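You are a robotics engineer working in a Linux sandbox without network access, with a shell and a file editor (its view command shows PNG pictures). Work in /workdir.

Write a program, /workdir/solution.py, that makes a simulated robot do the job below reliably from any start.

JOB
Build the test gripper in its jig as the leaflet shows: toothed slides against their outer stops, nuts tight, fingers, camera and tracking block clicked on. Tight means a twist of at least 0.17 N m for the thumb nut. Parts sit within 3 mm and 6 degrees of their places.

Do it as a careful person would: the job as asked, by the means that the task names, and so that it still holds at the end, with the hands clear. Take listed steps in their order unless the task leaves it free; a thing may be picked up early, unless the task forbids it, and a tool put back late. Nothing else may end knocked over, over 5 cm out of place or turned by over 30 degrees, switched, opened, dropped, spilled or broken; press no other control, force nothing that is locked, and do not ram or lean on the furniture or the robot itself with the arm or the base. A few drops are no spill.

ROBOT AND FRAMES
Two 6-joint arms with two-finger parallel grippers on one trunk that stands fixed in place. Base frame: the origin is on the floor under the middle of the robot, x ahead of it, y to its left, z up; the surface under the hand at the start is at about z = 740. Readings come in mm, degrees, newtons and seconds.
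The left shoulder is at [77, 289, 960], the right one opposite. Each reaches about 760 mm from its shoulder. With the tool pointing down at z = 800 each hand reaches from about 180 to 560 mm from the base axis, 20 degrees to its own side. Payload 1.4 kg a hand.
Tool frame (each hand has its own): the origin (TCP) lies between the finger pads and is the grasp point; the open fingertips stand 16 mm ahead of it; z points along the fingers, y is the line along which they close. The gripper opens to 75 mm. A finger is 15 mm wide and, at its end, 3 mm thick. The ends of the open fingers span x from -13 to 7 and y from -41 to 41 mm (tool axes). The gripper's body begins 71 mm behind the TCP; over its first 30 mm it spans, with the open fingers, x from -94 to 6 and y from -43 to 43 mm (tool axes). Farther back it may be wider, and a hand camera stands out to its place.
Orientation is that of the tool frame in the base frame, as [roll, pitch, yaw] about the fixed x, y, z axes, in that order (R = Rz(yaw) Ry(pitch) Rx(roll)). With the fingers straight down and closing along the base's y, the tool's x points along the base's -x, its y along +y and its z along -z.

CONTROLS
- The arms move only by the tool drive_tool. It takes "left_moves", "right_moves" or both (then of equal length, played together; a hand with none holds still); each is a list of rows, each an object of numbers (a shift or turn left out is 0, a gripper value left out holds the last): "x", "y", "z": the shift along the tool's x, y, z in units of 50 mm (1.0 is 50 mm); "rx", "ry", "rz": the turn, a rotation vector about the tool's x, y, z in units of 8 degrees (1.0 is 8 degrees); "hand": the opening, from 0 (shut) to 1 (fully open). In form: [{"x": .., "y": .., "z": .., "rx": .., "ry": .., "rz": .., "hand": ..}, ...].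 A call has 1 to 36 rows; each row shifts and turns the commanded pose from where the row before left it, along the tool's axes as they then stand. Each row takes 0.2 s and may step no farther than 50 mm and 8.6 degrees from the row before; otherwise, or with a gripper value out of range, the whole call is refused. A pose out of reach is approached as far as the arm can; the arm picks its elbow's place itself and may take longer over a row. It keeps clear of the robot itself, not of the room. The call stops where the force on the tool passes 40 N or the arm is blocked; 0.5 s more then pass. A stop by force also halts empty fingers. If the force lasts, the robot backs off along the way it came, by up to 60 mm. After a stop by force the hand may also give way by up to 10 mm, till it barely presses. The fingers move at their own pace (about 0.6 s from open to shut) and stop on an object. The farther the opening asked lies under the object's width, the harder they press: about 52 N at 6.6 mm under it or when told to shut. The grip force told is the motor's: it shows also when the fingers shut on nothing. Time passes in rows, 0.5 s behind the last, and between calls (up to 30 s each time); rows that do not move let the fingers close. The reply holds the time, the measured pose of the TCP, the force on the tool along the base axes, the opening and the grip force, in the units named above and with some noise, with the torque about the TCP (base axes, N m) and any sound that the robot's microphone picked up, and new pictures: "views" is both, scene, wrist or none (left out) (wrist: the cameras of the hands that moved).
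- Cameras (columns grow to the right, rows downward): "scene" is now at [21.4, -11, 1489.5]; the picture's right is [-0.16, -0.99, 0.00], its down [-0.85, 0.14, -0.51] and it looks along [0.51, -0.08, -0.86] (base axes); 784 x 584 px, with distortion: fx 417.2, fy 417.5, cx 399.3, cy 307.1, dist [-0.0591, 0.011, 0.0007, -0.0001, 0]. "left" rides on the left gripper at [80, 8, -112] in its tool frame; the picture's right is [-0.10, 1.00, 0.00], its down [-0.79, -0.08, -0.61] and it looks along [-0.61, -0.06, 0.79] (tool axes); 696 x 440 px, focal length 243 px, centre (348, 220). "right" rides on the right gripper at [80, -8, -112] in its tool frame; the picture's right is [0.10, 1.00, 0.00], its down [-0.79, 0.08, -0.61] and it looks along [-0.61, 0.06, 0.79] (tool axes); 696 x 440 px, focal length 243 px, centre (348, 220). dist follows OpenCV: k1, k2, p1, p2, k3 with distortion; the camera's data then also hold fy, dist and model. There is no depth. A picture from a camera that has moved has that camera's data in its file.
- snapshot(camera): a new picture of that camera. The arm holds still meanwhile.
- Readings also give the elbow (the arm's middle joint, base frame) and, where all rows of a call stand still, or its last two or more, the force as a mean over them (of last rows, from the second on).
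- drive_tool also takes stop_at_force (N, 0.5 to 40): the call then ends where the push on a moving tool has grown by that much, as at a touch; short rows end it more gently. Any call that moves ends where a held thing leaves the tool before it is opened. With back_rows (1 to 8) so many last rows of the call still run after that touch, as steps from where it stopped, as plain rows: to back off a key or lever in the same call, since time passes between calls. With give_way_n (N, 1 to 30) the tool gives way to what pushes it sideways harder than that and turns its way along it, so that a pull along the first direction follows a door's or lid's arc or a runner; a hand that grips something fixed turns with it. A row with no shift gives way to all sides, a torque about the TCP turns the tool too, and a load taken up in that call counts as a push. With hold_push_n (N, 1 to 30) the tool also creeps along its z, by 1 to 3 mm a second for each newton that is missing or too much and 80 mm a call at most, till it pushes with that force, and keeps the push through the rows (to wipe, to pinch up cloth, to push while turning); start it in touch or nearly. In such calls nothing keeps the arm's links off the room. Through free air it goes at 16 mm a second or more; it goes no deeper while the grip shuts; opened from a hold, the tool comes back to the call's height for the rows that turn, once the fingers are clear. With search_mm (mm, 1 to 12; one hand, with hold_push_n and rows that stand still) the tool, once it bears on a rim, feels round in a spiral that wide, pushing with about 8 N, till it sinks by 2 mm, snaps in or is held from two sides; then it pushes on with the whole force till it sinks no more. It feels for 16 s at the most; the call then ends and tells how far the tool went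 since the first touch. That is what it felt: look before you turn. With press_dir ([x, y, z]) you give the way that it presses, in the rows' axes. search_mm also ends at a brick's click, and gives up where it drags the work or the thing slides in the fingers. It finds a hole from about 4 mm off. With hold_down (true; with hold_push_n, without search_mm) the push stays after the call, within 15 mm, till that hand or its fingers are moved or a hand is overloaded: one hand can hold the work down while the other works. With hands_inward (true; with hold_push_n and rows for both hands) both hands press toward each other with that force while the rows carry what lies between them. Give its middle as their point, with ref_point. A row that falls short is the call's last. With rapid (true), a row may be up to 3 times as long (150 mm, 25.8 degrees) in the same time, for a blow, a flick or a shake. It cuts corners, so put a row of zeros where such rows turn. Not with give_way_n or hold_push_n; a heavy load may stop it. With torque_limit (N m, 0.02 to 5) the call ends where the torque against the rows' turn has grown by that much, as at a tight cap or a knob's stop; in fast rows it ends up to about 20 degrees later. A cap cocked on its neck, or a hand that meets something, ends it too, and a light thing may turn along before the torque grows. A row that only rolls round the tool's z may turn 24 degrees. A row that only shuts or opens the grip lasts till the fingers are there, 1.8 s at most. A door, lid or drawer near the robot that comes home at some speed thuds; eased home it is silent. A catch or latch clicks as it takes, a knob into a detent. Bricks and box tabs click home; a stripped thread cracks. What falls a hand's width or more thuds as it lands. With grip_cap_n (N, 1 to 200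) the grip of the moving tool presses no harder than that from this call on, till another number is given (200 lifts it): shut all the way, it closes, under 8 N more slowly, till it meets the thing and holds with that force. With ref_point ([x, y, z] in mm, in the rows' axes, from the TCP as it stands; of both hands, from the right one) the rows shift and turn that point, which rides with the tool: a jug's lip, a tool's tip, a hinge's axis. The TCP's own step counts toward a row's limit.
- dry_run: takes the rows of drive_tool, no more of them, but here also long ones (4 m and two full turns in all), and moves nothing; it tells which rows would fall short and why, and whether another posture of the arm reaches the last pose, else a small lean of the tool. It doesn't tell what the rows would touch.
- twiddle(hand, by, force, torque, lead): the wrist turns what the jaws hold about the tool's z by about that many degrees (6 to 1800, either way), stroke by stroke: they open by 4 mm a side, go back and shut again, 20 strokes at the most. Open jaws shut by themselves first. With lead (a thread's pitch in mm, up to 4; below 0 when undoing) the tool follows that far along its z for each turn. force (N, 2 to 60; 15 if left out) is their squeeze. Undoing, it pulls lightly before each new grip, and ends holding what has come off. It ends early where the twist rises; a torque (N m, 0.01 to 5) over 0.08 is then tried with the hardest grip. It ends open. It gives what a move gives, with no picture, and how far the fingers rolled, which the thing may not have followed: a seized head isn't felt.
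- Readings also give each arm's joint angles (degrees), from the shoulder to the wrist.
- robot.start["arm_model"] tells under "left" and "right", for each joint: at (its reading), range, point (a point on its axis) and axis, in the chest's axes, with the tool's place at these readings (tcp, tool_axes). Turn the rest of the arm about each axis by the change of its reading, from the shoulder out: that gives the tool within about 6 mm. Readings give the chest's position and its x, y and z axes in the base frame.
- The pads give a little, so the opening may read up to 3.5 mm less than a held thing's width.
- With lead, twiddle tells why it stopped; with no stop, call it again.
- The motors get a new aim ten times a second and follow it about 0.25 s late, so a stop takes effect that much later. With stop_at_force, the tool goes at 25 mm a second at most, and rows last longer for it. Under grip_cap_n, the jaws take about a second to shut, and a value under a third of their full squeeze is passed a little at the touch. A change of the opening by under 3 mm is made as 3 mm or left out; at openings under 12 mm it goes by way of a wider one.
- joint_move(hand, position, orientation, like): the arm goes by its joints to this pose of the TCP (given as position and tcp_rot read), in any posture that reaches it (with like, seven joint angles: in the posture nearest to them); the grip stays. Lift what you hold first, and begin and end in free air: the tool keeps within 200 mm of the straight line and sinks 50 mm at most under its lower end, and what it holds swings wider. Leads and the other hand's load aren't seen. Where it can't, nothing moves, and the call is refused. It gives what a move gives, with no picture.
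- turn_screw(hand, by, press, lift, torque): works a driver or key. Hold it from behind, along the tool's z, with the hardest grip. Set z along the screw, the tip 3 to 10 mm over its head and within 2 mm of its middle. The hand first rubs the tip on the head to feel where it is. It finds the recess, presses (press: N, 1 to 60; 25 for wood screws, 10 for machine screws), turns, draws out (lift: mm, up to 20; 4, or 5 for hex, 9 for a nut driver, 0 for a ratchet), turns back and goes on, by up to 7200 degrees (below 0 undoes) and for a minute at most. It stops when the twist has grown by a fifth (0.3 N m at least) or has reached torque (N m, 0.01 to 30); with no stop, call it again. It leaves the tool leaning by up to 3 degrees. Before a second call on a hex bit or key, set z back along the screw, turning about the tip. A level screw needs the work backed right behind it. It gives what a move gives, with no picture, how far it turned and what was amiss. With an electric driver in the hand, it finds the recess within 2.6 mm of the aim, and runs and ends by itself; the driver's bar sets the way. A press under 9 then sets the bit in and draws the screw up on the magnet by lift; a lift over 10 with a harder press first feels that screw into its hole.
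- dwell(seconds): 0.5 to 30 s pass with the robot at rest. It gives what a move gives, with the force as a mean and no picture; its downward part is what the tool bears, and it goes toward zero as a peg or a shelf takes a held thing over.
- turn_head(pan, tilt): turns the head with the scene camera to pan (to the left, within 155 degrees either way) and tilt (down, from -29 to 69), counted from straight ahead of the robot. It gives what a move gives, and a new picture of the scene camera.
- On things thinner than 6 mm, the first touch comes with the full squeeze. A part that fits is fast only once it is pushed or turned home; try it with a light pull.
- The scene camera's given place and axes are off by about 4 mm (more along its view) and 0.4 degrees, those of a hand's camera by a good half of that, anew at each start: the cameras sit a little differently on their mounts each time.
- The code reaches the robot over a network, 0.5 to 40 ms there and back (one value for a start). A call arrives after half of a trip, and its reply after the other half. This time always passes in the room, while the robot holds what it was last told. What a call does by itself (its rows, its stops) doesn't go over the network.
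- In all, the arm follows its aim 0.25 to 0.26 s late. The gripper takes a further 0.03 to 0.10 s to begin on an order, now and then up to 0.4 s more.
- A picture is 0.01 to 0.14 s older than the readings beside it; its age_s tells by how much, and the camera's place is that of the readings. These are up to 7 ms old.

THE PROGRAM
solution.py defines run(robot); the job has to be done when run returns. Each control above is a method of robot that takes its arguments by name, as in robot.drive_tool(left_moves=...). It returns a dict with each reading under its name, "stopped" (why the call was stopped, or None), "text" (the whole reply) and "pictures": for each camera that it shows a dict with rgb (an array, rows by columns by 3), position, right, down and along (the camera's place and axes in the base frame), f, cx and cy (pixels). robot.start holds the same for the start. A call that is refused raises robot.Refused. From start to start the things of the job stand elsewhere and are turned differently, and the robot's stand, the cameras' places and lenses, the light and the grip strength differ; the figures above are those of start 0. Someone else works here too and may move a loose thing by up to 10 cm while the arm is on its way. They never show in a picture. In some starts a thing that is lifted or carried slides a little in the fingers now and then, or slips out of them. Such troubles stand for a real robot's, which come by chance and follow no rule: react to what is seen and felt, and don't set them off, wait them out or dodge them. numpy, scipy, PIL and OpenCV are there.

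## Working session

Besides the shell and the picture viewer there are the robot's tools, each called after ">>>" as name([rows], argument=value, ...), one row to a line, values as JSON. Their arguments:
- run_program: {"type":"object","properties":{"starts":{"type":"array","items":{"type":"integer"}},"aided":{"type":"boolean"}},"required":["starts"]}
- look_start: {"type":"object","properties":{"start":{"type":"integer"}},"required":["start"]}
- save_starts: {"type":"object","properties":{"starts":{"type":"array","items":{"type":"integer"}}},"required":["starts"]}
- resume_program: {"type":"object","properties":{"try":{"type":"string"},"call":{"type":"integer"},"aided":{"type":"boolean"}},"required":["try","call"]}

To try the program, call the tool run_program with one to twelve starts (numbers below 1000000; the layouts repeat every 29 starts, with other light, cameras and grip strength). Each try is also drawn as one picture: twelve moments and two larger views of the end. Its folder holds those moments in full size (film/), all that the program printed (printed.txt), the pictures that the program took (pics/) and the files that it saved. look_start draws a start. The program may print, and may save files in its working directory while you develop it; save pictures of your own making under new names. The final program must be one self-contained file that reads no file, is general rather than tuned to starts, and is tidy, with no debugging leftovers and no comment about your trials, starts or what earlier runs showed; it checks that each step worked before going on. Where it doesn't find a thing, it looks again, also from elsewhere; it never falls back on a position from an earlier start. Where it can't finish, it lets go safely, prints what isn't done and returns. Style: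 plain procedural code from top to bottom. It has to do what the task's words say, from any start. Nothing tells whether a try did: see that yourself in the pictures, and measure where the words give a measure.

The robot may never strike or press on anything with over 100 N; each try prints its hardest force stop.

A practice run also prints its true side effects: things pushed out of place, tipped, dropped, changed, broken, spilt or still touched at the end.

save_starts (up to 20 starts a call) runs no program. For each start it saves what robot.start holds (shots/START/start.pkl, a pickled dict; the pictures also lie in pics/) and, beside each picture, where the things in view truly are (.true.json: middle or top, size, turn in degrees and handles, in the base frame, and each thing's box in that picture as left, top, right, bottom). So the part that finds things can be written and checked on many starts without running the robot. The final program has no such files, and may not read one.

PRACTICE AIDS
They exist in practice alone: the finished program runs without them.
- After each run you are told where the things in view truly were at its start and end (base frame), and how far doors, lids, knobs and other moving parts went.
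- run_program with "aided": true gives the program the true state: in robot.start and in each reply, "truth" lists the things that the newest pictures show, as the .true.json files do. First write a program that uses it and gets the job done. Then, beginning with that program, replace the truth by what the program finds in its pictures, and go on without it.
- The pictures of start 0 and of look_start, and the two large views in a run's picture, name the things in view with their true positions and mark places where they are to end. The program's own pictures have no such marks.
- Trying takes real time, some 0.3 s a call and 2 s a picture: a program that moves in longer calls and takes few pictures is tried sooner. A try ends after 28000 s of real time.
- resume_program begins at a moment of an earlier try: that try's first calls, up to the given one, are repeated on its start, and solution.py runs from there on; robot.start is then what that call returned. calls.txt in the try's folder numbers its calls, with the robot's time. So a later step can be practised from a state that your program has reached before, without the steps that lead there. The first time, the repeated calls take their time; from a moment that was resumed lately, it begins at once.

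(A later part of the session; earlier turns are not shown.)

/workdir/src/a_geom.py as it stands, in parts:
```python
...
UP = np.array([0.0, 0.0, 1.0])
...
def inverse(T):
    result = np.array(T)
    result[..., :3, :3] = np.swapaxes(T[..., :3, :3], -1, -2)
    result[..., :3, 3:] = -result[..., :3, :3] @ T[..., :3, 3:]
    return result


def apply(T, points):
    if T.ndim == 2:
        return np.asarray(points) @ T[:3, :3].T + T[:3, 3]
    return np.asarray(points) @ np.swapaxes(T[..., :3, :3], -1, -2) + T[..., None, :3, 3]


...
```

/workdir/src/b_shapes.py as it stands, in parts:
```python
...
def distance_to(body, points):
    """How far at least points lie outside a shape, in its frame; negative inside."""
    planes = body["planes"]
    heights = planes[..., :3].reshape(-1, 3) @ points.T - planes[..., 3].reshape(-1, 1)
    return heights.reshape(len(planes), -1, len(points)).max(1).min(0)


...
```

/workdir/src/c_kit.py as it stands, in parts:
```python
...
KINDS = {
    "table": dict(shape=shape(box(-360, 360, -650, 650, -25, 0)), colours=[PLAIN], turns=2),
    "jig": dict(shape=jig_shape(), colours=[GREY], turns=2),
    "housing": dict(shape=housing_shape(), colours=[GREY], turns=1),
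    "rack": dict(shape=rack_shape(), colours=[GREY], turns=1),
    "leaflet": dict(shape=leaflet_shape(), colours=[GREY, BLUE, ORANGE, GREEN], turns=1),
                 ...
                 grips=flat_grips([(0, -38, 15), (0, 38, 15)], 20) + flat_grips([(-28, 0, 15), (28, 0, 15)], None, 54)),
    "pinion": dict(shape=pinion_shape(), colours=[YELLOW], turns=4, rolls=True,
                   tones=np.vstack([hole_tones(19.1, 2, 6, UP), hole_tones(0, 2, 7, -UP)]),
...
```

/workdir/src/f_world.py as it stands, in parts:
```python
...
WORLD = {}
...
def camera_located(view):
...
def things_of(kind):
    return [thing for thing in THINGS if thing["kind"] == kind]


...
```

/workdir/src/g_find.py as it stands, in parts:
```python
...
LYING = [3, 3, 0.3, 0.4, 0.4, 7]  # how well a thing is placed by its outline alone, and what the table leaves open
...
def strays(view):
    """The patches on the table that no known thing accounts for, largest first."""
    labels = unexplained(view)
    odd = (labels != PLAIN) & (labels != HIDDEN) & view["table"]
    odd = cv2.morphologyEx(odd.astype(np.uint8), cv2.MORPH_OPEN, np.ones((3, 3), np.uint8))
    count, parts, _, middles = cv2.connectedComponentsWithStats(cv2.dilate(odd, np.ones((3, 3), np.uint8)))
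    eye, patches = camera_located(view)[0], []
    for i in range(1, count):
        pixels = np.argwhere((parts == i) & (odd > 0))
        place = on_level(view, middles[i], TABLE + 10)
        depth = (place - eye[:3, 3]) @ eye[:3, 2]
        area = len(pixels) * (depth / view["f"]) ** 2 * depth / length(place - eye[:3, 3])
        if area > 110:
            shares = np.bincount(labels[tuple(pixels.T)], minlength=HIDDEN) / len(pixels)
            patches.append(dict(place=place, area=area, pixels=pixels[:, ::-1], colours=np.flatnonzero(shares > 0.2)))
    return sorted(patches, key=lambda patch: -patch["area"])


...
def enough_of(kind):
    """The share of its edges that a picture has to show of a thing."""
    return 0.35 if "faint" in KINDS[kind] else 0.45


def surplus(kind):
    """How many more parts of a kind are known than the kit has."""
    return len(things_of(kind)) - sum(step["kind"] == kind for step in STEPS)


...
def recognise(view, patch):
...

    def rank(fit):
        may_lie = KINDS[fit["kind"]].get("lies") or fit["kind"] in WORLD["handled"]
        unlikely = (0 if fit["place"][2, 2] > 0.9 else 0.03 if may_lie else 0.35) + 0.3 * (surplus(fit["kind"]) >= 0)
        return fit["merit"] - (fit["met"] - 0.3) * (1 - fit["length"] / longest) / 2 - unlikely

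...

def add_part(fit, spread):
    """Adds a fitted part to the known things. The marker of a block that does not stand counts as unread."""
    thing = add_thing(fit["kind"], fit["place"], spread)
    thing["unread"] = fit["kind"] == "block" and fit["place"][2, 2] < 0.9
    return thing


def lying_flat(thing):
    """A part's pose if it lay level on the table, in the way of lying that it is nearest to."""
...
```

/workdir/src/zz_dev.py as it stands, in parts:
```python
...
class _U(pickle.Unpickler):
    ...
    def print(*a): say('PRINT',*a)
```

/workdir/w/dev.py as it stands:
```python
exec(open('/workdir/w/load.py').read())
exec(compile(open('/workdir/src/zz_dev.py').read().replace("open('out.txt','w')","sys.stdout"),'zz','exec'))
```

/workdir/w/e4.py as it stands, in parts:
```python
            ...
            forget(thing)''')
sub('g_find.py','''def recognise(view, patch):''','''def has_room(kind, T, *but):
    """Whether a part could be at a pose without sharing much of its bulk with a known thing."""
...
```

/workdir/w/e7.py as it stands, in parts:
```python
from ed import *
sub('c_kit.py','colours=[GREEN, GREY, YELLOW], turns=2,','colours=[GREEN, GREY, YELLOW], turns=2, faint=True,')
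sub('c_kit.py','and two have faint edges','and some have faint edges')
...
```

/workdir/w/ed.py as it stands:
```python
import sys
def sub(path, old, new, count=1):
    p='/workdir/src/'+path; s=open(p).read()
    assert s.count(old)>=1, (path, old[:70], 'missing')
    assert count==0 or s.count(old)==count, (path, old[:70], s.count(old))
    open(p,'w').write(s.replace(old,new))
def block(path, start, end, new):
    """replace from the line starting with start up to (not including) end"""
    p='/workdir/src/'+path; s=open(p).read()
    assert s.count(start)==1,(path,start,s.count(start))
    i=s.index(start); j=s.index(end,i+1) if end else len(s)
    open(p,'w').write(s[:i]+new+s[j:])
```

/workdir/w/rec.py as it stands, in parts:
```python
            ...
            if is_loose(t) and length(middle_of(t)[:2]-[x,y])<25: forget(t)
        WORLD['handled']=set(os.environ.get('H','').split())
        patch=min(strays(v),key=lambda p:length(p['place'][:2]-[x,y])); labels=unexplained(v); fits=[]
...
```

View /workdir/w/a.png

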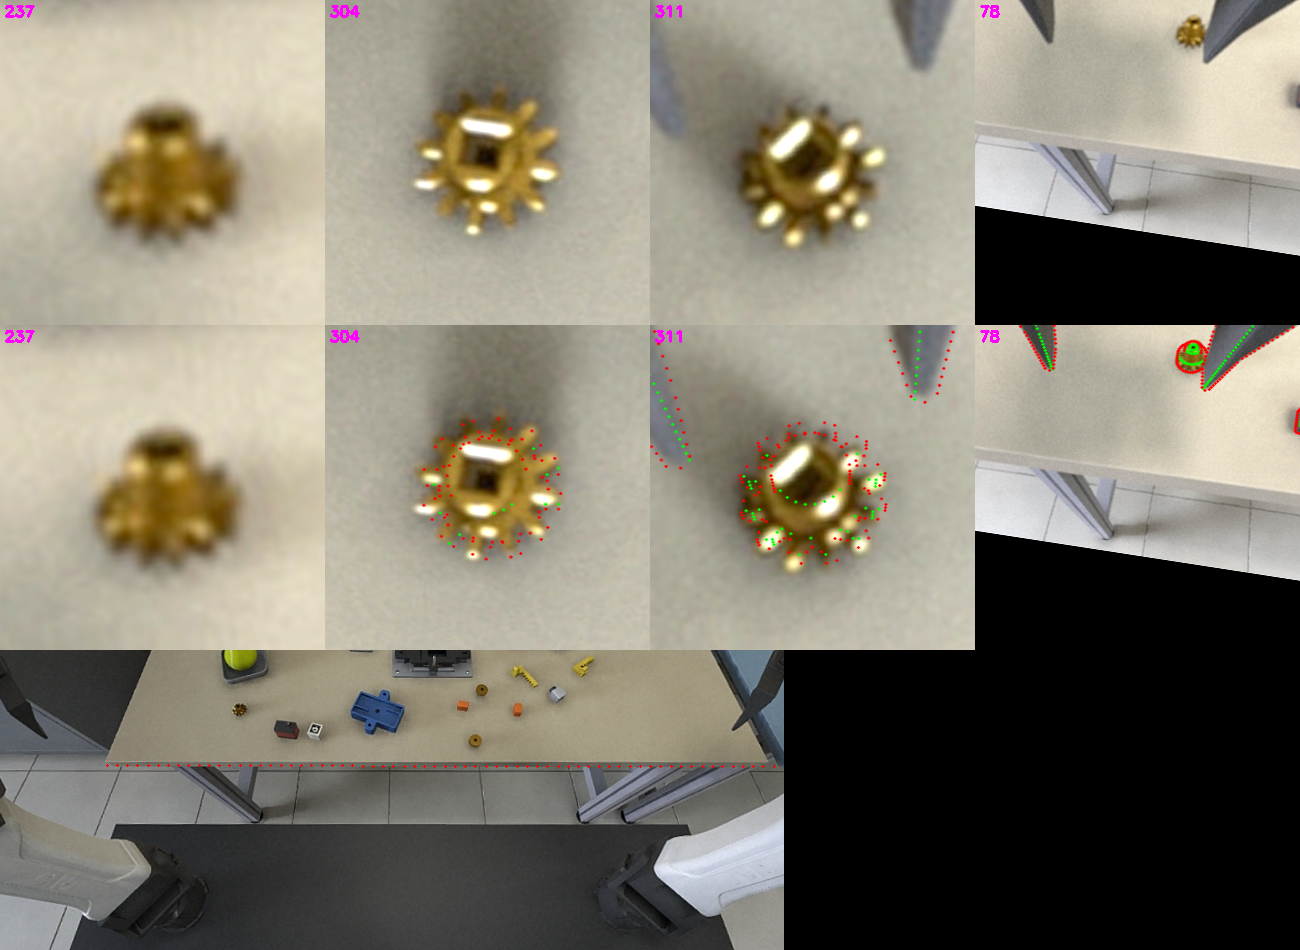

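```bash
cd /workdir; python3 - <<'EOF'
import re,glob,numpy as np,collections
for kind in ('pini','card','bloc','came','nut','tip','slid','fing','cove','deck','serv'):
    low=[]
    for f in sorted(glob.glob('runs/05[0358]_*/out.txt')):
        L=open(f,errors='ignore').read().split('\n'); v=[]
        for a,b in zip(L,L[1:]):
            if 'look' in a and ('at grasp' in b or 'not where' in b) :
                m=re.findall(kind+r'[?!]?(\d+)',a)
                if m: v.append(max(map(int,m)))
        if v: low.append((min(v),f.split('/')[1].replace('_start','_')))
    print(kind,sorted(low)[:7])
EOF
grep -a -B1 "pinion is not where" runs/058_start5[05]/out.txt runs/058_start60/out.txt | cut -c1-150; grep -a "pini" runs/058_start60/out.txt | grep look | sed -E 's/.*\[([0-9]+) .*(pini[?!]?[0-9]+).*/\1:\2/' | tr '\n' ' '
```

```text
pini [(1, '058_55'), (45, '053_56'), (45, '058_60'), (48, '050_26'), (48, '050_8'), (48, '053_35'), (50, '053_30')]
card [(47, '058_60'), (55, '053_31'), (57, '055_47'), (63, '050_8'), (63, '053_34'), (64, '053_56'), (64, '055_43')]
bloc [(1, '055_64'), (13, '050_26'), (20, '053_35'), (24, '055_86'), (29, '053_30'), (37, '050_11'), (40, '050_21')]
came [(20, '058_55'), (21, '050_26'), (34, '058_61'), (37, '058_60'), (39, '050_25'), (40, '053_36'), (42, '053_41')]
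nut [(1, '058_59'), (15, '050_26'), (38, '058_60'), (39, '053_41'), (46, '058_50'), (47, '050_8'), (48, '058_51')]
tip [(36, '055_64'), (45, '050_26'), (47, '053_34'), (47, '055_86'), (51, '053_57'), (51, '055_44'), (57, '058_63')]
slid [(2, '050_26'), (5, '050_25'), (6, '055_43'), (18, '053_57'), (22, '058_51'), (26, '050_22'), (26, '050_23')]
fing [(2, '053_41'), (44, '058_60'), (46, '050_8'), (49, '050_20'), (52, '058_59'), (53, '058_55'), (55, '053_29')]
cove [(3, '053_56'), (18, '058_60'), (29, '050_26'), (37, '053_32'), (43, '050_22'), (47, '055_86'), (48, '050_11')]
deck [(10, '058_52'), (37, '053_56'), (38, '053_29'), (40, '053_30'), (41, '058_61'), (44, '053_34'), (44, '058_62')]
serv [(37, '050_26'), (51, '053_35'), (53, '058_62'), (59, '055_42'), (61, '053_33'), (61, '053_36'), (63, '050_10')]
runs/058_start50/out.txt-[153 t294 r335]   look right bloc73 
runs/058_start50/out.txt:[153 t294 r335] PRINT Trouble: the pinion is not where it was.
--
runs/058_start55/out.txt-[140 t271 r340]   look left cove65 pini!1 [0.67, 0.67] GONE ['pinion']
runs/058_start55/out.txt:[140 t271 r341] PRINT Trouble: the pinion is not where it was.
--
runs/058_start60/out.txt-[311 t565 r713]   look left pini?45 [0.45, 0.45] 
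runs/058_start60/out.txt:[311 t565 r713] PRINT Trouble: the pinion is not where it was.
280:pini48 282:pini?44 286:pini51 288:pini69 290:pini46 292:pini46 304:pini?45 306:pini?43 308:pini?42 311:pini?45 317:pini48 319:pini48 331:pini51 334:pini49 336:pini51 338:pini50 341:pini54 344:pini47 346:pini49 348:pini46 350:pini46 352:pini48 354:pini?43 356:pini48 359:pini42 374:pini54 376:pini50 378:pini52 380:pini54 382:pini52 384:pini51 387:pini57 413:pini47 415:pini?41 417:pini48 419:pini50 421:pini?35 423:pini53 425:pini57 428:pini55 452:pini?37 454:pini?32 456:pini?31 458:pini?31 460:pini?32 462:pini?36 
```

```bash
cd /workdir; grep -a "GONE" runs/058_start60/out.txt | cut -c1-150 | head -12; sed -i "s/WORLD\['handled'\]=set(os.environ.get('H','').split())/WORLD['handled']=dict.fromkeys(os.environ.get('H','').split())/" w/rec.py; HALF=25 python3 w/rec.py 58_60 3 415 337 237; awk '/CHECKPOINT s3/{f=1} /CHECKPOINT s4/{f=0} f' runs/058_start60/out.txt | head -16 | cut -c1-140
```

```text
237 nut [ 0.  0. -1.] met 0.58 merit 0.58 ov 0.79 te 0.05 len 155 -> 1.29
237 nut [ 0.71 -0.71 -0.  ] met 0.51 merit 0.50 ov 0.78 te 0.10 len 148 -> 1.13
237 pinion [ 0.22 -0.84 -0.5 ] met 0.43 merit 0.43 ov 0.77 te 0.10 len 247 -> 1.05
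237 pinion [-0.84  0.22 -0.5 ] met 0.43 merit 0.43 ov 0.76 te 0.10 len 255 -> 1.04
237 pinion [-0.84  0.22 -0.5 ] met 0.43 merit 0.43 ov 0.76 te 0.10 len 246 -> 1.04
[223 t0 r3]   recognise [412. 337. 750.] 426 [3] -> None 1.6
[223 t413 r514] CHECKPOINT s3 call 223
[225 t417 r520]   look scene  
[227 t420 r523]   look right  
[229 t424 r528]   look right hous51 jig66 tip76 nut70 
[229 t424 r529]   recognise [ 290. -352.  750.] 1379 [1] -> None 1.4
[231 t429 r533]   look right  
[233 t432 r537]   look right hous47 jig68 deck61 tip56 nut64 nut76 
[235 t436 r541]   look scene  
[237 t438 r550]   look left bloc69 
[237 t438 r552]   recognise [412. 337. 750.] 426 [3] -> ('nut', array([ 0.,  0., -1.])) 1.9
[237 t438 r553]   recognise [288. 339. 750.] 360 [1] -> None 1.3
[239 t444 r557]   look left bloc74 nut59 
[241 t446 r560]   look left nut57 
[243 t451 r563]   look left nut49 
[243 t451 r566]   recognise [536. 355. 750.] 8013 [1 3] -> None 2.7
[246 t460 r573]   look right jig71 
```

```bash
cd /workdir/w; cat > e8.py <<'EOF'
from ed import *
block('g_find.py','''    def rank(fit):''','def add_part(','''    def unlikely(fit):
        may_lie = KINDS[fit["kind"]].get("lies") or fit["kind"] in WORLD["handled"]
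        return (0 if fit["place"][2, 2] > 0.9 else 0.03 if may_lie else 0.35) + 0.3 * (surplus(fit["kind"]) >= 0)

    def rank(fit):
        return fit["merit"] - (fit["met"] - 0.3) * (1 - fit["length"] / longest) / 2 - unlikely(fit)

    best = max(fits, key=rank, default=None)
    if (best and best["overlap"] > 0.6 and best["met"] > enough_of(best["kind"]) + 0.05
            and best["merit"] > 1.08 + 0.8 * unlikely(best)):
        thing = add_part(best, np.multiply(best["spread"], [3, 3, 1, 1, 1, 2]))
        if best["spread"] is LYING:
            thing["pose"] = lying_flat(thing)
        return thing
    return None


''')
sub('g_find.py','''    return 0.35 if "faint" in KINDS[kind] else 0.45''','''    return 0.35 if "faint" in KINDS[kind] or "glitters" in KINDS[kind] else 0.45''')
sub('c_kit.py','turns=4, rolls=True,','turns=4, rolls=True, glitters=True,')
sub('g_find.py','''    eye, patches = camera_located(view)[0], []
''','''    eye, table, patches = camera_located(view)[0], things_of("table")[0], []
''')
sub('g_find.py','''        if area > 110:''','''        if area > 110 and distance_to(table["shape"], apply(inverse(table["pose"]), [place - 22 * UP]))[0] < -4:''')
EOF
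python3 e8.py; cd ..; for s in 53 58; do awk '/CHECKPOINT s13/{f=1} /does not go in/{f=0} f' runs/058_start$s/out.txt | grep -av "look \|at grasp\|width" | cut -c1-150 | sed -E 's/ t[0-9]+ r[0-9]+\]/]/' | head -42; echo; done
```

```text
[736] CHECKPOINT s13 call 736
[738]   seated? True [-155.91  -21.88 -102.44   -0.42    0.45   29.06]
[738] left fingertip plan right seat cost 45.3 w 14 32 32 grip [ 0.  0. 10.] tcp [-0.   10.15 19.76] lean 40 q [ 46.  47.  69.  32. 117.  
[748]    SLID tip [ 0.12  1.18  3.55  3.96 -0.03 -0.42] 0.32 0.71
[748]   in hand True [ 0.14  6.19 -0.46  5.24 -0.05 -0.38] [0.23 1.16 0.38 1.21 0.96 0.98]
[753]   hover [0. 0.] [ 1.13 -1.06 22.92 -0.13 -0.5  -0.15] [-0.13 -0.5  -0.03  0.39 -0.26 -0.11]
[755]   hover [0. 0.] [-0.    0.28 19.65  0.16  0.    0.3 ] [-0.17 -0.55  0.08  0.27 -0.47 -0.28]
[757]   dip [ 0.64 -2.91 18.94 -0.77 -0.27 -0.48]
[759]   nudged [ 1.07 -2.69 18.58 -1.4   0.05 -0.71]
[761]   hover [0. 0.] [ 0.05 -1.44 22.05 -0.14 -0.13 -0.26] [-0.17 -0.56 -0.16  0.41 -0.4  -0.2 ]
[763]   hover [0. 0.] [ 1.18 -0.47 20.27 -0.23 -0.21 -0.07] [-0.11 -0.52 -0.18  0.25 -0.31 -0.12]
[765]   hover [0. 0.] [-1.02  0.53 18.8   0.18  0.17 -0.08] [-0.14 -0.52 -0.07  0.23 -0.31 -0.15]
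[767]   dip [-0.55 -2.31 18.89 -0.65 -0.03 -0.45]
[769]   nudged [ 0.06 -1.51 18.5  -1.36  0.24 -0.2 ]
[771]   hover [-1.5  -0.09] [-0.33  1.27 19.78  0.06  0.07 -0.04] [-0.12 -0.47 -0.15  0.32 -0.28 -0.12]
[773]   dip [ 1.29 -1.51 18.64 -1.07 -0.33 -0.32]
[775]   nudged [ 1.6  -1.66 18.42 -1.63 -0.08 -0.4 ]
[777]   hover [1.5  0.09] [-1.57 -1.99 18.88  0.19  0.07 -0.01] [-0.18 -0.52  0.02  0.2  -0.38 -0.2 ]
[779]   hover [1.5  0.09] [ 0.51 -1.35 19.43 -0.    0.2   0.01] [-0.12 -0.38 -0.17  0.38 -0.25 -0.19]
[781]   dip [ 1.12 -4.02 18.69 -1.1  -0.15 -0.28]
[783]   nudged [ 1.7  -3.38 18.28 -1.3  -0.18 -0.36]
[785]   hover [-0.07  1.2 ] [ 0.41 -1.06 20.69 -0.18 -0.07 -0.14] [-0.11 -0.45 -0.12  0.3  -0.17 -0.16]
[787]   hover [-0.07  1.2 ] [ 1.26 -0.31 21.73 -0.08 -0.11 -0.05] [-0.14 -0.54 -0.16  0.35 -0.18 -0.13]
[789]   dip [ 1.64 -2.86 18.74 -1.28  0.12 -0.45]
[791]   nudged [ 2.21 -2.29 18.23 -1.24 -0.09 -0.42]
[793]   hover [ 0.07 -1.2 ] [-2.38 -0.75 19.79  0.22 -0.05  0.04] [-0.19 -0.56 -0.23  0.42 -0.39 -0.2 ]
[795]   hover [ 0.07 -1.2 ] [-2.13  0.24 18.28  0.05  0.25 -0.07] [-0.18 -0.49 -0.14  0.37 -0.31 -0.22]
[797]   dip [-1.82 -2.15 18.82 -0.82  0.06 -0.42]
[799]   nudged [-1.32 -1.37 18.34 -1.22  0.2  -0.33]
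[801]   hover [-2.99 -0.18] [ 0.05  2.94 18.63  0.02 -0.08 -0.07] [-0.13 -0.44 -0.06  0.22 -0.29 -0.16]
[803]   dip [ 0.49  0.49 18.82 -0.86 -0.23 -0.44]
[805]   nudged [ 0.92  0.75 18.27 -1.39  0.03 -0.31]
[807]   hover [2.99 0.18] [-1.2  -4.18 19.65  0.05 -0.04 -0.19] [-0.15 -0.42 -0.08  0.21 -0.33 -0.16]
[809]   hover [2.99 0.18] [ 0.51 -2.58 21.33 -0.21 -0.2  -0.03] [-0.12 -0.6   0.13  0.06 -0.3  -0.09]
[811]   dip [ 1.   -3.99 18.35 -0.51 -0.26 -0.11]
[813]   nudged [ 1.32 -4.34 18.29 -1.04  0.07 -0.23]
[815]   hover [-1.57  1.11] [ 1.    1.09 21.24  0.03  0.07  0.08] [-0.12 -0.61 -0.08  0.25 -0.38 -0.17]
[817]   dip [ 1.46 -1.7  18.72 -0.95 -0.11 -0.34]
[819]   nudged [ 1.81 -0.99 18.32 -1.53  0.1  -0.54]
[821]   hover [ 1.57 -1.11] [-2.37 -2.34 19.18  0.04  0.12  0.02] [-0.13 -0.58 -0.04  0.18 -0.4  -0.27]
[823]   hover [ 1.57 -1.11] [-0.99 -1.4  19.22  0.14  0.18 -0.02] [-0.12 -0.44 -0.28  0.44 -0.37 -0.24]
[825]   dip [-0.76 -4.56 18.54 -1.43 -0.2  -0.58]

[741] CHECKPOINT s13 call 741
[743]   seated? True [-106.1   200.68 -102.77    0.1     0.47   46.37]
[743] left fingertip plan right seat cost 51.3 w 22 40 40 grip [ 0.  0. 10.] tcp [11.69 -0.   17.85] lean 50 q [ 17.  51.  65.  42.  41. -
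[753]   in hand True [ 0.36  0.01 -0.53 -0.03  0.05 -0.02] [0.59 0.31 0.26 0.78 0.94 1.05]
[758]   hover [0. 0.] [ 1.08 -1.07 18.87 -0.45 -0.17 -0.05] [ 0.01 -0.1  -0.65  0.51 -0.09 -0.09]
[760]   hover [0. 0.] [ 0.48  1.73 21.14  0.01  0.21 -0.09] [-0.08  0.04 -0.95  0.65 -0.16 -0.12]
[762]   hover [0. 0.] [ 0.55  0.16 20.72  0.11  0.11  0.13] [-0.11 -0.06 -0.83  0.63 -0.17 -0.22]
[764]   dip [-1.62  0.34 13.83  0.26  0.54  0.25]
[766]   nudged [-2.02  0.2  14.07  0.28  1.19  0.12]
[768]   hover [0. 0.] [ 0.14 -0.58 19.79 -0.01  0.25 -0.11] [-0.1  -0.32 -0.26  0.15 -0.29 -0.01]
[770]   dip [-1.4   0.71 14.46  0.17  0.58 -0.07]
[772]   nudged [-1.93 -0.41 14.25 -0.04  0.74  0.21]
[774]   hover [ 0.1 -1.5] [ 2.93 -1.11 17.94 -0.27 -0.41  0.04] [-0.05 -0.27 -0.26  0.31 -0.11 -0.04]
[776]   hover [ 0.1 -1.5] [ 2.76  0.03 19.42  0.4   0.08  0.02] [-0.11 -0.6   0.47 -0.29 -0.11 -0.09]
[778]   hover [ 0.1 -1.5] [ 2.32  0.88 21.72 -0.11 -0.16  0.07] [-0.14 -0.41 -0.2   0.34 -0.08 -0.2 ]
[780]   dip [ 1.35  0.86 15.68  0.14  0.25  0.09]
[782]   nudged [ 0.47  0.97 15.91  0.24  0.89 -0.11]
[784]   hover [-0.1  1.5] [-2.55 -0.84 18.84 -0.21  0.11  0.15] [-0.1  -0.3  -0.17  0.22 -0.12 -0.1 ]
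[786]   hover [-0.1  1.5] [-0.03  0.36 19.95 -0.13  0.04 -0.  ] [-0.17 -0.25 -0.31  0.44 -0.17 -0.16]
[788]   hover [-0.1  1.5] [-1.01  0.39 23.05  0.09  0.03  0.07] [-0.2  -0.3  -0.65  0.84 -0.2  -0.28]
[790]   dip [-1.75  0.35 13.97  0.09  0.3   0.06]
[792]   nudged [-1.89  0.31 13.96  0.16  0.67 -0.31]
[794]   hover [-1.2  -0.08] [-0.74 -0.73 20.33  0.11  0.11 -0.18] [-0.17 -0.48 -0.29  0.34 -0.2   0.04]
[796]   hover [-1.2  -0.08] [-0.03 -1.4  17.36 -0.19 -0.18  0.14] [-0.13 -0.27 -0.39  0.5  -0.11 -0.09]
[798]   dip [-1.73  0.32 14.36  0.48  0.66  0.27]
[800]   nudged [-1.59  0.18 14.14  0.51  0.72  0.31]
[802]   hover [1.2  0.08] [-0.21  2.04 18.84  0.09  0.18 -0.1 ] [-0.16 -0.27 -0.11  0.08 -0.19  0.03]
[804]   dip [-1.15  2.41 15.56  0.06  0.93 -0.17]
[806]   nudged [-0.89  2.43 15.71  0.69  0.79  0.13]
[808]   hover [ 0.19 -2.99] [ 2.65 -1.48 20.43 -0.12  0.05  0.35] [-0.16 -0.39  0.01  0.24 -0.24 -0.11]
[810]   hover [ 0.19 -2.99] [ 3.53  1.62 20.58  0.22 -0.16  0.01] [-0.17 -0.31 -0.28  0.4  -0.12 -0.17]
[812]   hover [ 0.19 -2.99] [ 3.53 -0.52 20.12 -0.27  0.    0.04] [-0.19 -0.28 -0.36  0.6  -0.2  -0.16]
[814]   dip [ 2.42  0.43 15.85  0.11  0.38  0.17]
[816]   nudged [ 1.76  0.74 15.69 -0.05  1.   -0.23]
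[818]   hover [-0.19  2.99] [-3.34  0.6  19.9   0.28  0.17  0.26] [-0.22 -0.25 -0.35  0.53 -0.31 -0.37]
[820]   hover [-0.19  2.99] [-3.44 -1.03 19.35  0.19  0.02 -0.07] [-0.16 -0.56  0.36 -0.14 -0.24 -0.15]
[822]   hover [-0.19  2.99] [-3.12  0.58 18.87 -0.29  0.01  0.1 ] [-0.19 -0.18 -0.25  0.31 -0.28 -0.25]
[824]   dip [-4.18  1.07 15.7  -0.07  0.51  0.27]
[826]   nudged [-3.66  1.14 15.59  0.5   0.37 -0.06]
[828]   hover [-1.1  -1.57] [ 0.91 -1.36 21.34 -0.13  0.12  0.2 ] [-0.19 -0.09 -0.52  0.62 -0.39 -0.33]
[830]   dip [ 0.13 -0.79 15.77  0.34  0.57  0.05]
[832]   nudged [-1.   -0.3  15.03  0.22  0.62  0.12]
```

```bash
cd /workdir; cat build.sh; ./build.sh; wc -l src/*.py solution.py
```

```text
#!/bin/bash
# usage: build.sh [experiment.py]  -> solution.py (dev build when an experiment is given, else the clean final file)
cd /workdir
if [ -n "$1" ]; then cat src/[a-z]_*.py src/zz_dev.py "$1" > solution.py
else cat src/[a-z]_*.py | grep -v -E '^\s*(say\(|DEV\[|checkpoint\(|report\(\))|# DEV$' > solution.py; python3 w/lint.py solution.py; fi
python3 -m py_compile solution.py && wc -l solution.py
long 141 121 return np.degrees(np.arccos(np.clip(np.einsum("aij
long 248 121 rows.append(edge_rows(spread(a, b), unit(b - a), n
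long 514 122 return [(point + rise * UP, axis, width, cost + ri
long 517 137 # A kind: its shape, colours (the main one first),
long 529 126 grips=flat_grips([(0, 0, 31)], 8, 30) + flat_grips
long 543 121 grips=round_grips(11.5, 25, 12) + round_grips(7.5,
long 550 129 + flat_grips([(-9, -3, 44), (-9, 3, 44)], 8.1, cos
long 854 127 sections = [(16 + spare, -5.6 - spare, 5.9 + spare
long 864 125 CAMERA_CASE = shape(box(-20, 80, -18, 18, -138, -1
long 1008 122 return pose(Rotation.from_euler("xyz", reply[hand 
long 1390 122 window = cv2.warpAffine(cv2.blur(worth, (round(1 /
long 1657 121 path = [raised(hand, start, first)] * (first > 0) 
long 2073 128 places += [(shift(*spot, TABLE) @ rz(yaw) @ rest, 
long 2075 128 costs = np.array([np.concatenate([stance_costs(han
long 2086 124 openings[place, hold] = stance_opening(hand, kind,
long 2096 123 to=places[end][0], seat=end - 1 if goals[end] else
long 2107 123 ends = [shift(*spot, TABLE) @ rz(yaw) @ T for T in
long 2145 123 for azimuth in (0, 15, -15, 30, -30, 45, -45) for 
long 2408 121 path = straight(hand, place_of(hand), tool_for(thi
long 2427 127 if all(clearance(jaw_shapes(tool, width), around, 
long 2650 123 fits = [fit_guess(view, kind, shift(z=z) @ seat, [
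long 2672 123 for thing in [thing for thing in THINGS if surplus
unused top: ['X_AXIS', 'Z_AXIS']
unused in plan_slanted_grasp ['row']
unused in retighten ['attempt']
blank runs: []
2800 solution.py
   156 src/a_geom.py
   203 src/b_shapes.py
   285 src/c_kit.py
   187 src/d_edges.py
   112 src/e_arm.py
   302 src/f_world.py
   271 src/g_find.py
   160 src/h_move.py
   285 src/i_look.py
   201 src/j_plan.py
   333 src/k_work.py
    73 src/l_nuts.py
   258 src/m_job.py
    56 src/zz_dev.py
  2800 solution.py
  5682 total
```

```bash
cd /workdir; cat src/m_job.py
```

```text
# ---------------------------------------------------------------------------
# The job: each step is tried until it is seen to be done
# ---------------------------------------------------------------------------

ATTEMPTS = 7
AWKWARD = 45.0  # the cost of a slanted grasp from which on the part is rather raked


def back_off(hand):
    """Draws a hand out of wherever it is; returns the part that it still holds."""
    if ARMS[hand]["opening"] < 1.5:
        forget(held_by(hand))
    thing = held_by(hand)
    if not thing and ARMS[hand]["squeeze"] > 10:
        set_jaws(hand, ARMS[hand]["opening"] + 12)
    tool = place_of(hand)
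    if room_at(hand, ARMS[hand]["q"], surroundings(hand), None, 20.0) < 15:
        path = straight(hand, tool, shift(z=45) @ tool if thing else standoff(tool))
        drive(hand, np.clip(path, JOINT_LOW, JOINT_HIGH), NEAR)
    return thing


def put_aside(thing):
    """Stands a held part on a free spot of the table, firmly if the hand can, or else as it hangs."""
    hand, around = thing["parent"], surroundings(thing["parent"])
    opening, hanging = min(WIDE_OPEN, ARMS[hand]["opening"] + 14), pose((DOWN @ thing["pose"])[:3, :3])
    hanging = shift(z=4 - apply(hanging, thing["shape"]["hull"])[:, 2].min()) @ hanging
    for rests in (steady_poses(thing["kind"]), resting_poses(thing["kind"]), [hanging]):
        places = np.array([shift(*spot, TABLE) @ rz(yaw) @ rest for spot in free_spots(thing, 3)
                           for rest in rests for yaw in range(0, 360, 15)])
        tools = tool_for(thing, places)
        for i in np.argsort(angle_between(tools[:, :3, 2], -UP)):
            q = readings_for(hand, np.array([shift(z=3) @ tools[i], standoff(tools[i])]))
            if (joint_room(q).min() > 5 and trunk_room(hand, q).min() > 10
                    and room_at(hand, q[0], around, opening, 2.0) > 1):
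                return set_down(thing, places[i], opening)
    raise Trouble(f"no place was found to set the {thing['kind']} down")


def clear_hands():
    """Brings both hands empty to their parking places."""
    for hand in HANDS:
        thing = back_off(hand)
        if thing:
            put_aside(thing)
            lose(thing)
    for hand in HANDS:
        park(hand)


def keep_trying(action, *arguments):
    """Does something, with cleared hands anew after each trouble."""
    for attempt in range(ATTEMPTS):
        try:
            if attempt:
                clear_hands()
            return action(attempt, *arguments)
        except Trouble as trouble:
            print(f"Trouble: {trouble}.")
    raise Trouble("too many tries have failed")


def survey(attempt):
    """Finds the workplace, from another angle with each attempt."""
    call("turn_head", pan=(0, 7, -7)[attempt % 3], tilt=57 - 2 * (attempt // 3))
    find_workplace()
    for hand in HANDS:
        calibrate(hand)
    take_stock()
    if not things_of("card"):
        find_card()
    report()


def is_at_seat(thing, step):
    return length((middle_of(thing) - apply(seat_of(step), thing["shape"]["centre"]))[:2]) < 20


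def is_on_work(thing):
    lowest = apply(place_of(thing), thing["shape"]["hull"])[:, 2].min()
    return lowest > TABLE + 15 and length((middle_of(thing) - middle_of(WORLD["housing"]))[:2]) < 90


def loose_parts(step):
    """The parts that may serve for a step; one that is already at the seat or on the work comes before all others."""
    parts = [thing for thing in things_of(step["kind"]) if is_loose(thing)]
    return [thing for thing in parts if is_at_seat(thing, step)] or list(filter(is_on_work, parts)) or parts


def search_seat(step, attempt):
    """Looks at a seat and notes the part that stands in or over it, if there is one."""
    kind, seat = step["kind"], seat_of(step)
    for thing in loose_parts(step):
        if is_at_seat(thing, step):
            forget(thing)
    place = apply(seat, KINDS[kind]["shape"]["centre"])
    hand = hand_for(place)
    view = go_and_look(hand, place, sight_cost(bearing(hand, place) + (0, 45, -45)[attempt % 3], 42))
    fits = [fit_guess(view, kind, shift(z=z) @ seat, [2.5, 2.5, 2.5, 4, 4, 5]) for z in np.arange(0, step["entry"] + 5, 4)]
    best = max(filter(None, fits), key=lambda fit: fit["merit"], default=None)
    say('  search seat',best and (best['met'],colour_fill(view, kind, best["place"]),to_twist(inverse(seat)@best['place'])))
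    if best and best["met"] > 0.55 and ("faint" in KINDS[kind] or colour_fill(view, kind, best["place"])[0] > 0.6):
        thing = add_thing(kind, best["place"], [2, 2, 2, 3, 3, 3])
        if not measure(view, thing):
            forget(thing)


def find_parts(step, attempt):
    """Brings the knowledge of the table up to date and returns the parts that may serve for a step. A part that keeps
    giving trouble may lie in an odd way, so it is then sought as a fallen one."""
    take_stock()
    if attempt in (3, 5) and step["kind"] in WORLD["handled"]:
        for thing in loose_parts(step):
            forget(thing)
    if step["label"] in WORLD["tried"]:
        search_seat(step, attempt)
    if not loose_parts(step) and step["kind"] == "card":
        find_card()
    if surplus(step["kind"]) < 0 and step["kind"] in WORLD["handled"]:
        find_fallen(step["kind"], attempt)
    if not loose_parts(step):
        for thing in [thing for thing in THINGS if surplus(thing["kind"]) > 0 or attempt == 3 and thing["kind"] != "card"]:
            lose(thing)
        take_stock(3 + attempt)
    if not loose_parts(step):
        raise Trouble(f"the {step['label']} was not found")
    return loose_parts(step)


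def plan_fetch(thing, step, shunned):
    """The next carry on a part's way. A block that lies may have its marker anywhere, so it is first stood up."""
    if thing["kind"] == "pinion":
        find_bore(thing)
    seats = list(shift(z=step["drop"]) @ seat_of(step, alike(step["kind"])))
    lift = max(LIFT, step["entry"] + 15 if is_at_seat(thing, step) else 0)
    plan = not thing.get("unread") and plan_grasp(thing, lift, seats, step["entry"] + 25 - step["drop"], shunned)
    if plan:
        return dict(plan, fits=plan["seat"] is not None)
    return plan_topple(thing, lift, shunned) or plan_slanted_grasp(thing, lift, shunned)


def draw_nearer(step):
    """Rakes a part that is hard to grip to where there is more room and reach; returns whether it could."""
    for thing in loose_parts(step):
        nearer = hand_for(middle_of(thing))
        for hand in () if is_at_seat(thing, step) or is_on_work(thing) else (nearer, OTHER[nearer]):
            plan = plan_rake(thing, hand)
            if plan:
                say('RAKE',thing['kind'],middle_of(thing),hand,plan[1],readings_for(hand,place_of(thing)@plan[0]))
                rake(thing, hand, *plan)
                take_stock(3)
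                return True
    return False


def fetch(step, shunned):
    """Picks up a part for a step in a way that lets it be fitted; returns it with the plan."""
    for _ in range(7):
        plans = [plan for plan in [plan_fetch(thing, step, shunned) for thing in loose_parts(step)] if plan]
        if all(plan["to"] is None and plan["cost"] > AWKWARD for plan in plans) and draw_nearer(step):
            continue
        if not plans:
            raise Trouble(f"no way was found to take the {step['label']}")
        plan = min(plans, key=lambda plan: (plan["to"] is None, plan["cost"]))
        thing = plan["thing"]
        say(step['label'],brief(plan))
        pick(thing, plan, shunned)
        if plan.get("fits"):
            return thing, plan
        if plan["to"] is None:
            put_aside(thing)
        else:
            set_down(thing, plan["to"], plan["release"])
            say('  set down',thing['seen'],to_twist(inverse(plan['to'])@place_of(thing)))
        if not thing["seen"] or plan["seat"] is not None:
            lose(thing)
            take_stock(3)
    raise Trouble(f"the {step['label']} could not be brought into a fit hold")


def is_seated(thing, step, height=2.2):
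    miss = miss_of(thing, step)
    say('  seated?',thing['seen'],miss)
    return length(miss[:2]) < 2.2 and -5 < miss[2] < height and length(miss[3:]) < 4


def do_step(attempt, step, shunned):
    """Fits a step's part, unless it is seen to be in its seat already, and checks it."""
    if step["label"] in WORLD["built"]:
        return
    thing = find_parts(step, attempt)[0]
    if step["snaps"] or not is_seated(thing, step, step["entry"] - 0.5 if step["kind"] == "nut" else 2.2):
        thing, plan = fetch(step, shunned)
        WORLD["tried"].add(step["label"])
        shunned.append(plan["tool"])
        if step["snaps"]:
            return snap_on(thing, step, plan)
        put_in(thing, step, plan)
        if not thing["seen"]:
            raise Trouble(f"the {step['label']} is not seen in its seat")
    if step["kind"] == "nut":
        screw_down(thing, step)
    if not is_seated(thing, step):
        raise Trouble(f"the {step['label']} does not sit right")
    build_on(thing, step)


def draw_out(attempt, hand):
    """Sees whether the finger on a hand's side wears its tip and its slide stands at the outer stop; if not, the tip
    is put on again and the slide is drawn out by the finger."""
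    do_step(attempt, step_named(hand + " fingertip"), [])
    step, slide, finger = step_named(hand + " slide"), WORLD["built"][hand + " slide"], WORLD["built"][hand + " finger"]
    outward = place_of(slide)[:3, 0]
    for force in (4, 6, None):
        park(OTHER[hand])
        loosen(slide, place_of(slide), [1.5, 0, 0, 0, 0, 0])
        go_and_look(hand, middle_of(finger), sight_cost((0, 25, -25)[attempt % 3], 35))
        say('  slide',finger['seen'],miss_of(slide,step))
        if WORLD["built"][hand + " fingertip"]["seen"] is False:
            forget(WORLD["built"].pop(hand + " fingertip"))
            raise Trouble(f"the {hand} fingertip is not seen on its finger")
        if finger["seen"] and miss_of(slide, step)[0] > (-1 if force == 4 else -1.5):
            return
        if not finger["seen"] or not force:
            raise Trouble(f"the {step['label']} is not seen at its outer stop")
        plan = plan_grasp(finger, 0, [place_of(finger)], 0, [])
        if not plan:
            raise Trouble(f"no way was found to draw the {step['label']} out")
        say(step['label'],brief(plan))
        reach_for(finger, plan)
        set_jaws(plan["hand"], 0)
        aims = [loaded(plan["hand"], aimed_at(plan["hand"]), place_of(slide)[:3, 3], share * (force * outward - 2 * UP))
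                for share in (1, 1, 1, 1, 0.2)]
        move(plan["hand"], aims, NEAR)
        let_go(plan["hand"], plan["opening"])


def run(robot):
    begin(robot)
    try:
        for hand in HANDS:
            move(hand, [raised(hand, ARMS[hand]["q"], 40), parked(hand)], TRAVEL)
        keep_trying(survey)
        for step in STEPS:
            checkpoint(f"s{STEPS.index(step)}")
            keep_trying(do_step, step, [])
            print(f"The {step['label']} is in place.")
            if step["label"] == "near thumb nut":
                keep_trying(retighten)
        checkpoint("s15")
        for hand in HANDS:
            keep_trying(draw_out, hand)
        print("The gripper is built.")
    except Trouble as trouble:
        missing = [step["label"] for step in STEPS if step["label"] not in WORLD["built"]]
        print(f"Stopped, as {trouble}. Not done: {', '.join(missing + ['the last check of the slides'])}.")
    with contextlib.suppress(Trouble):
        clear_hands()
```

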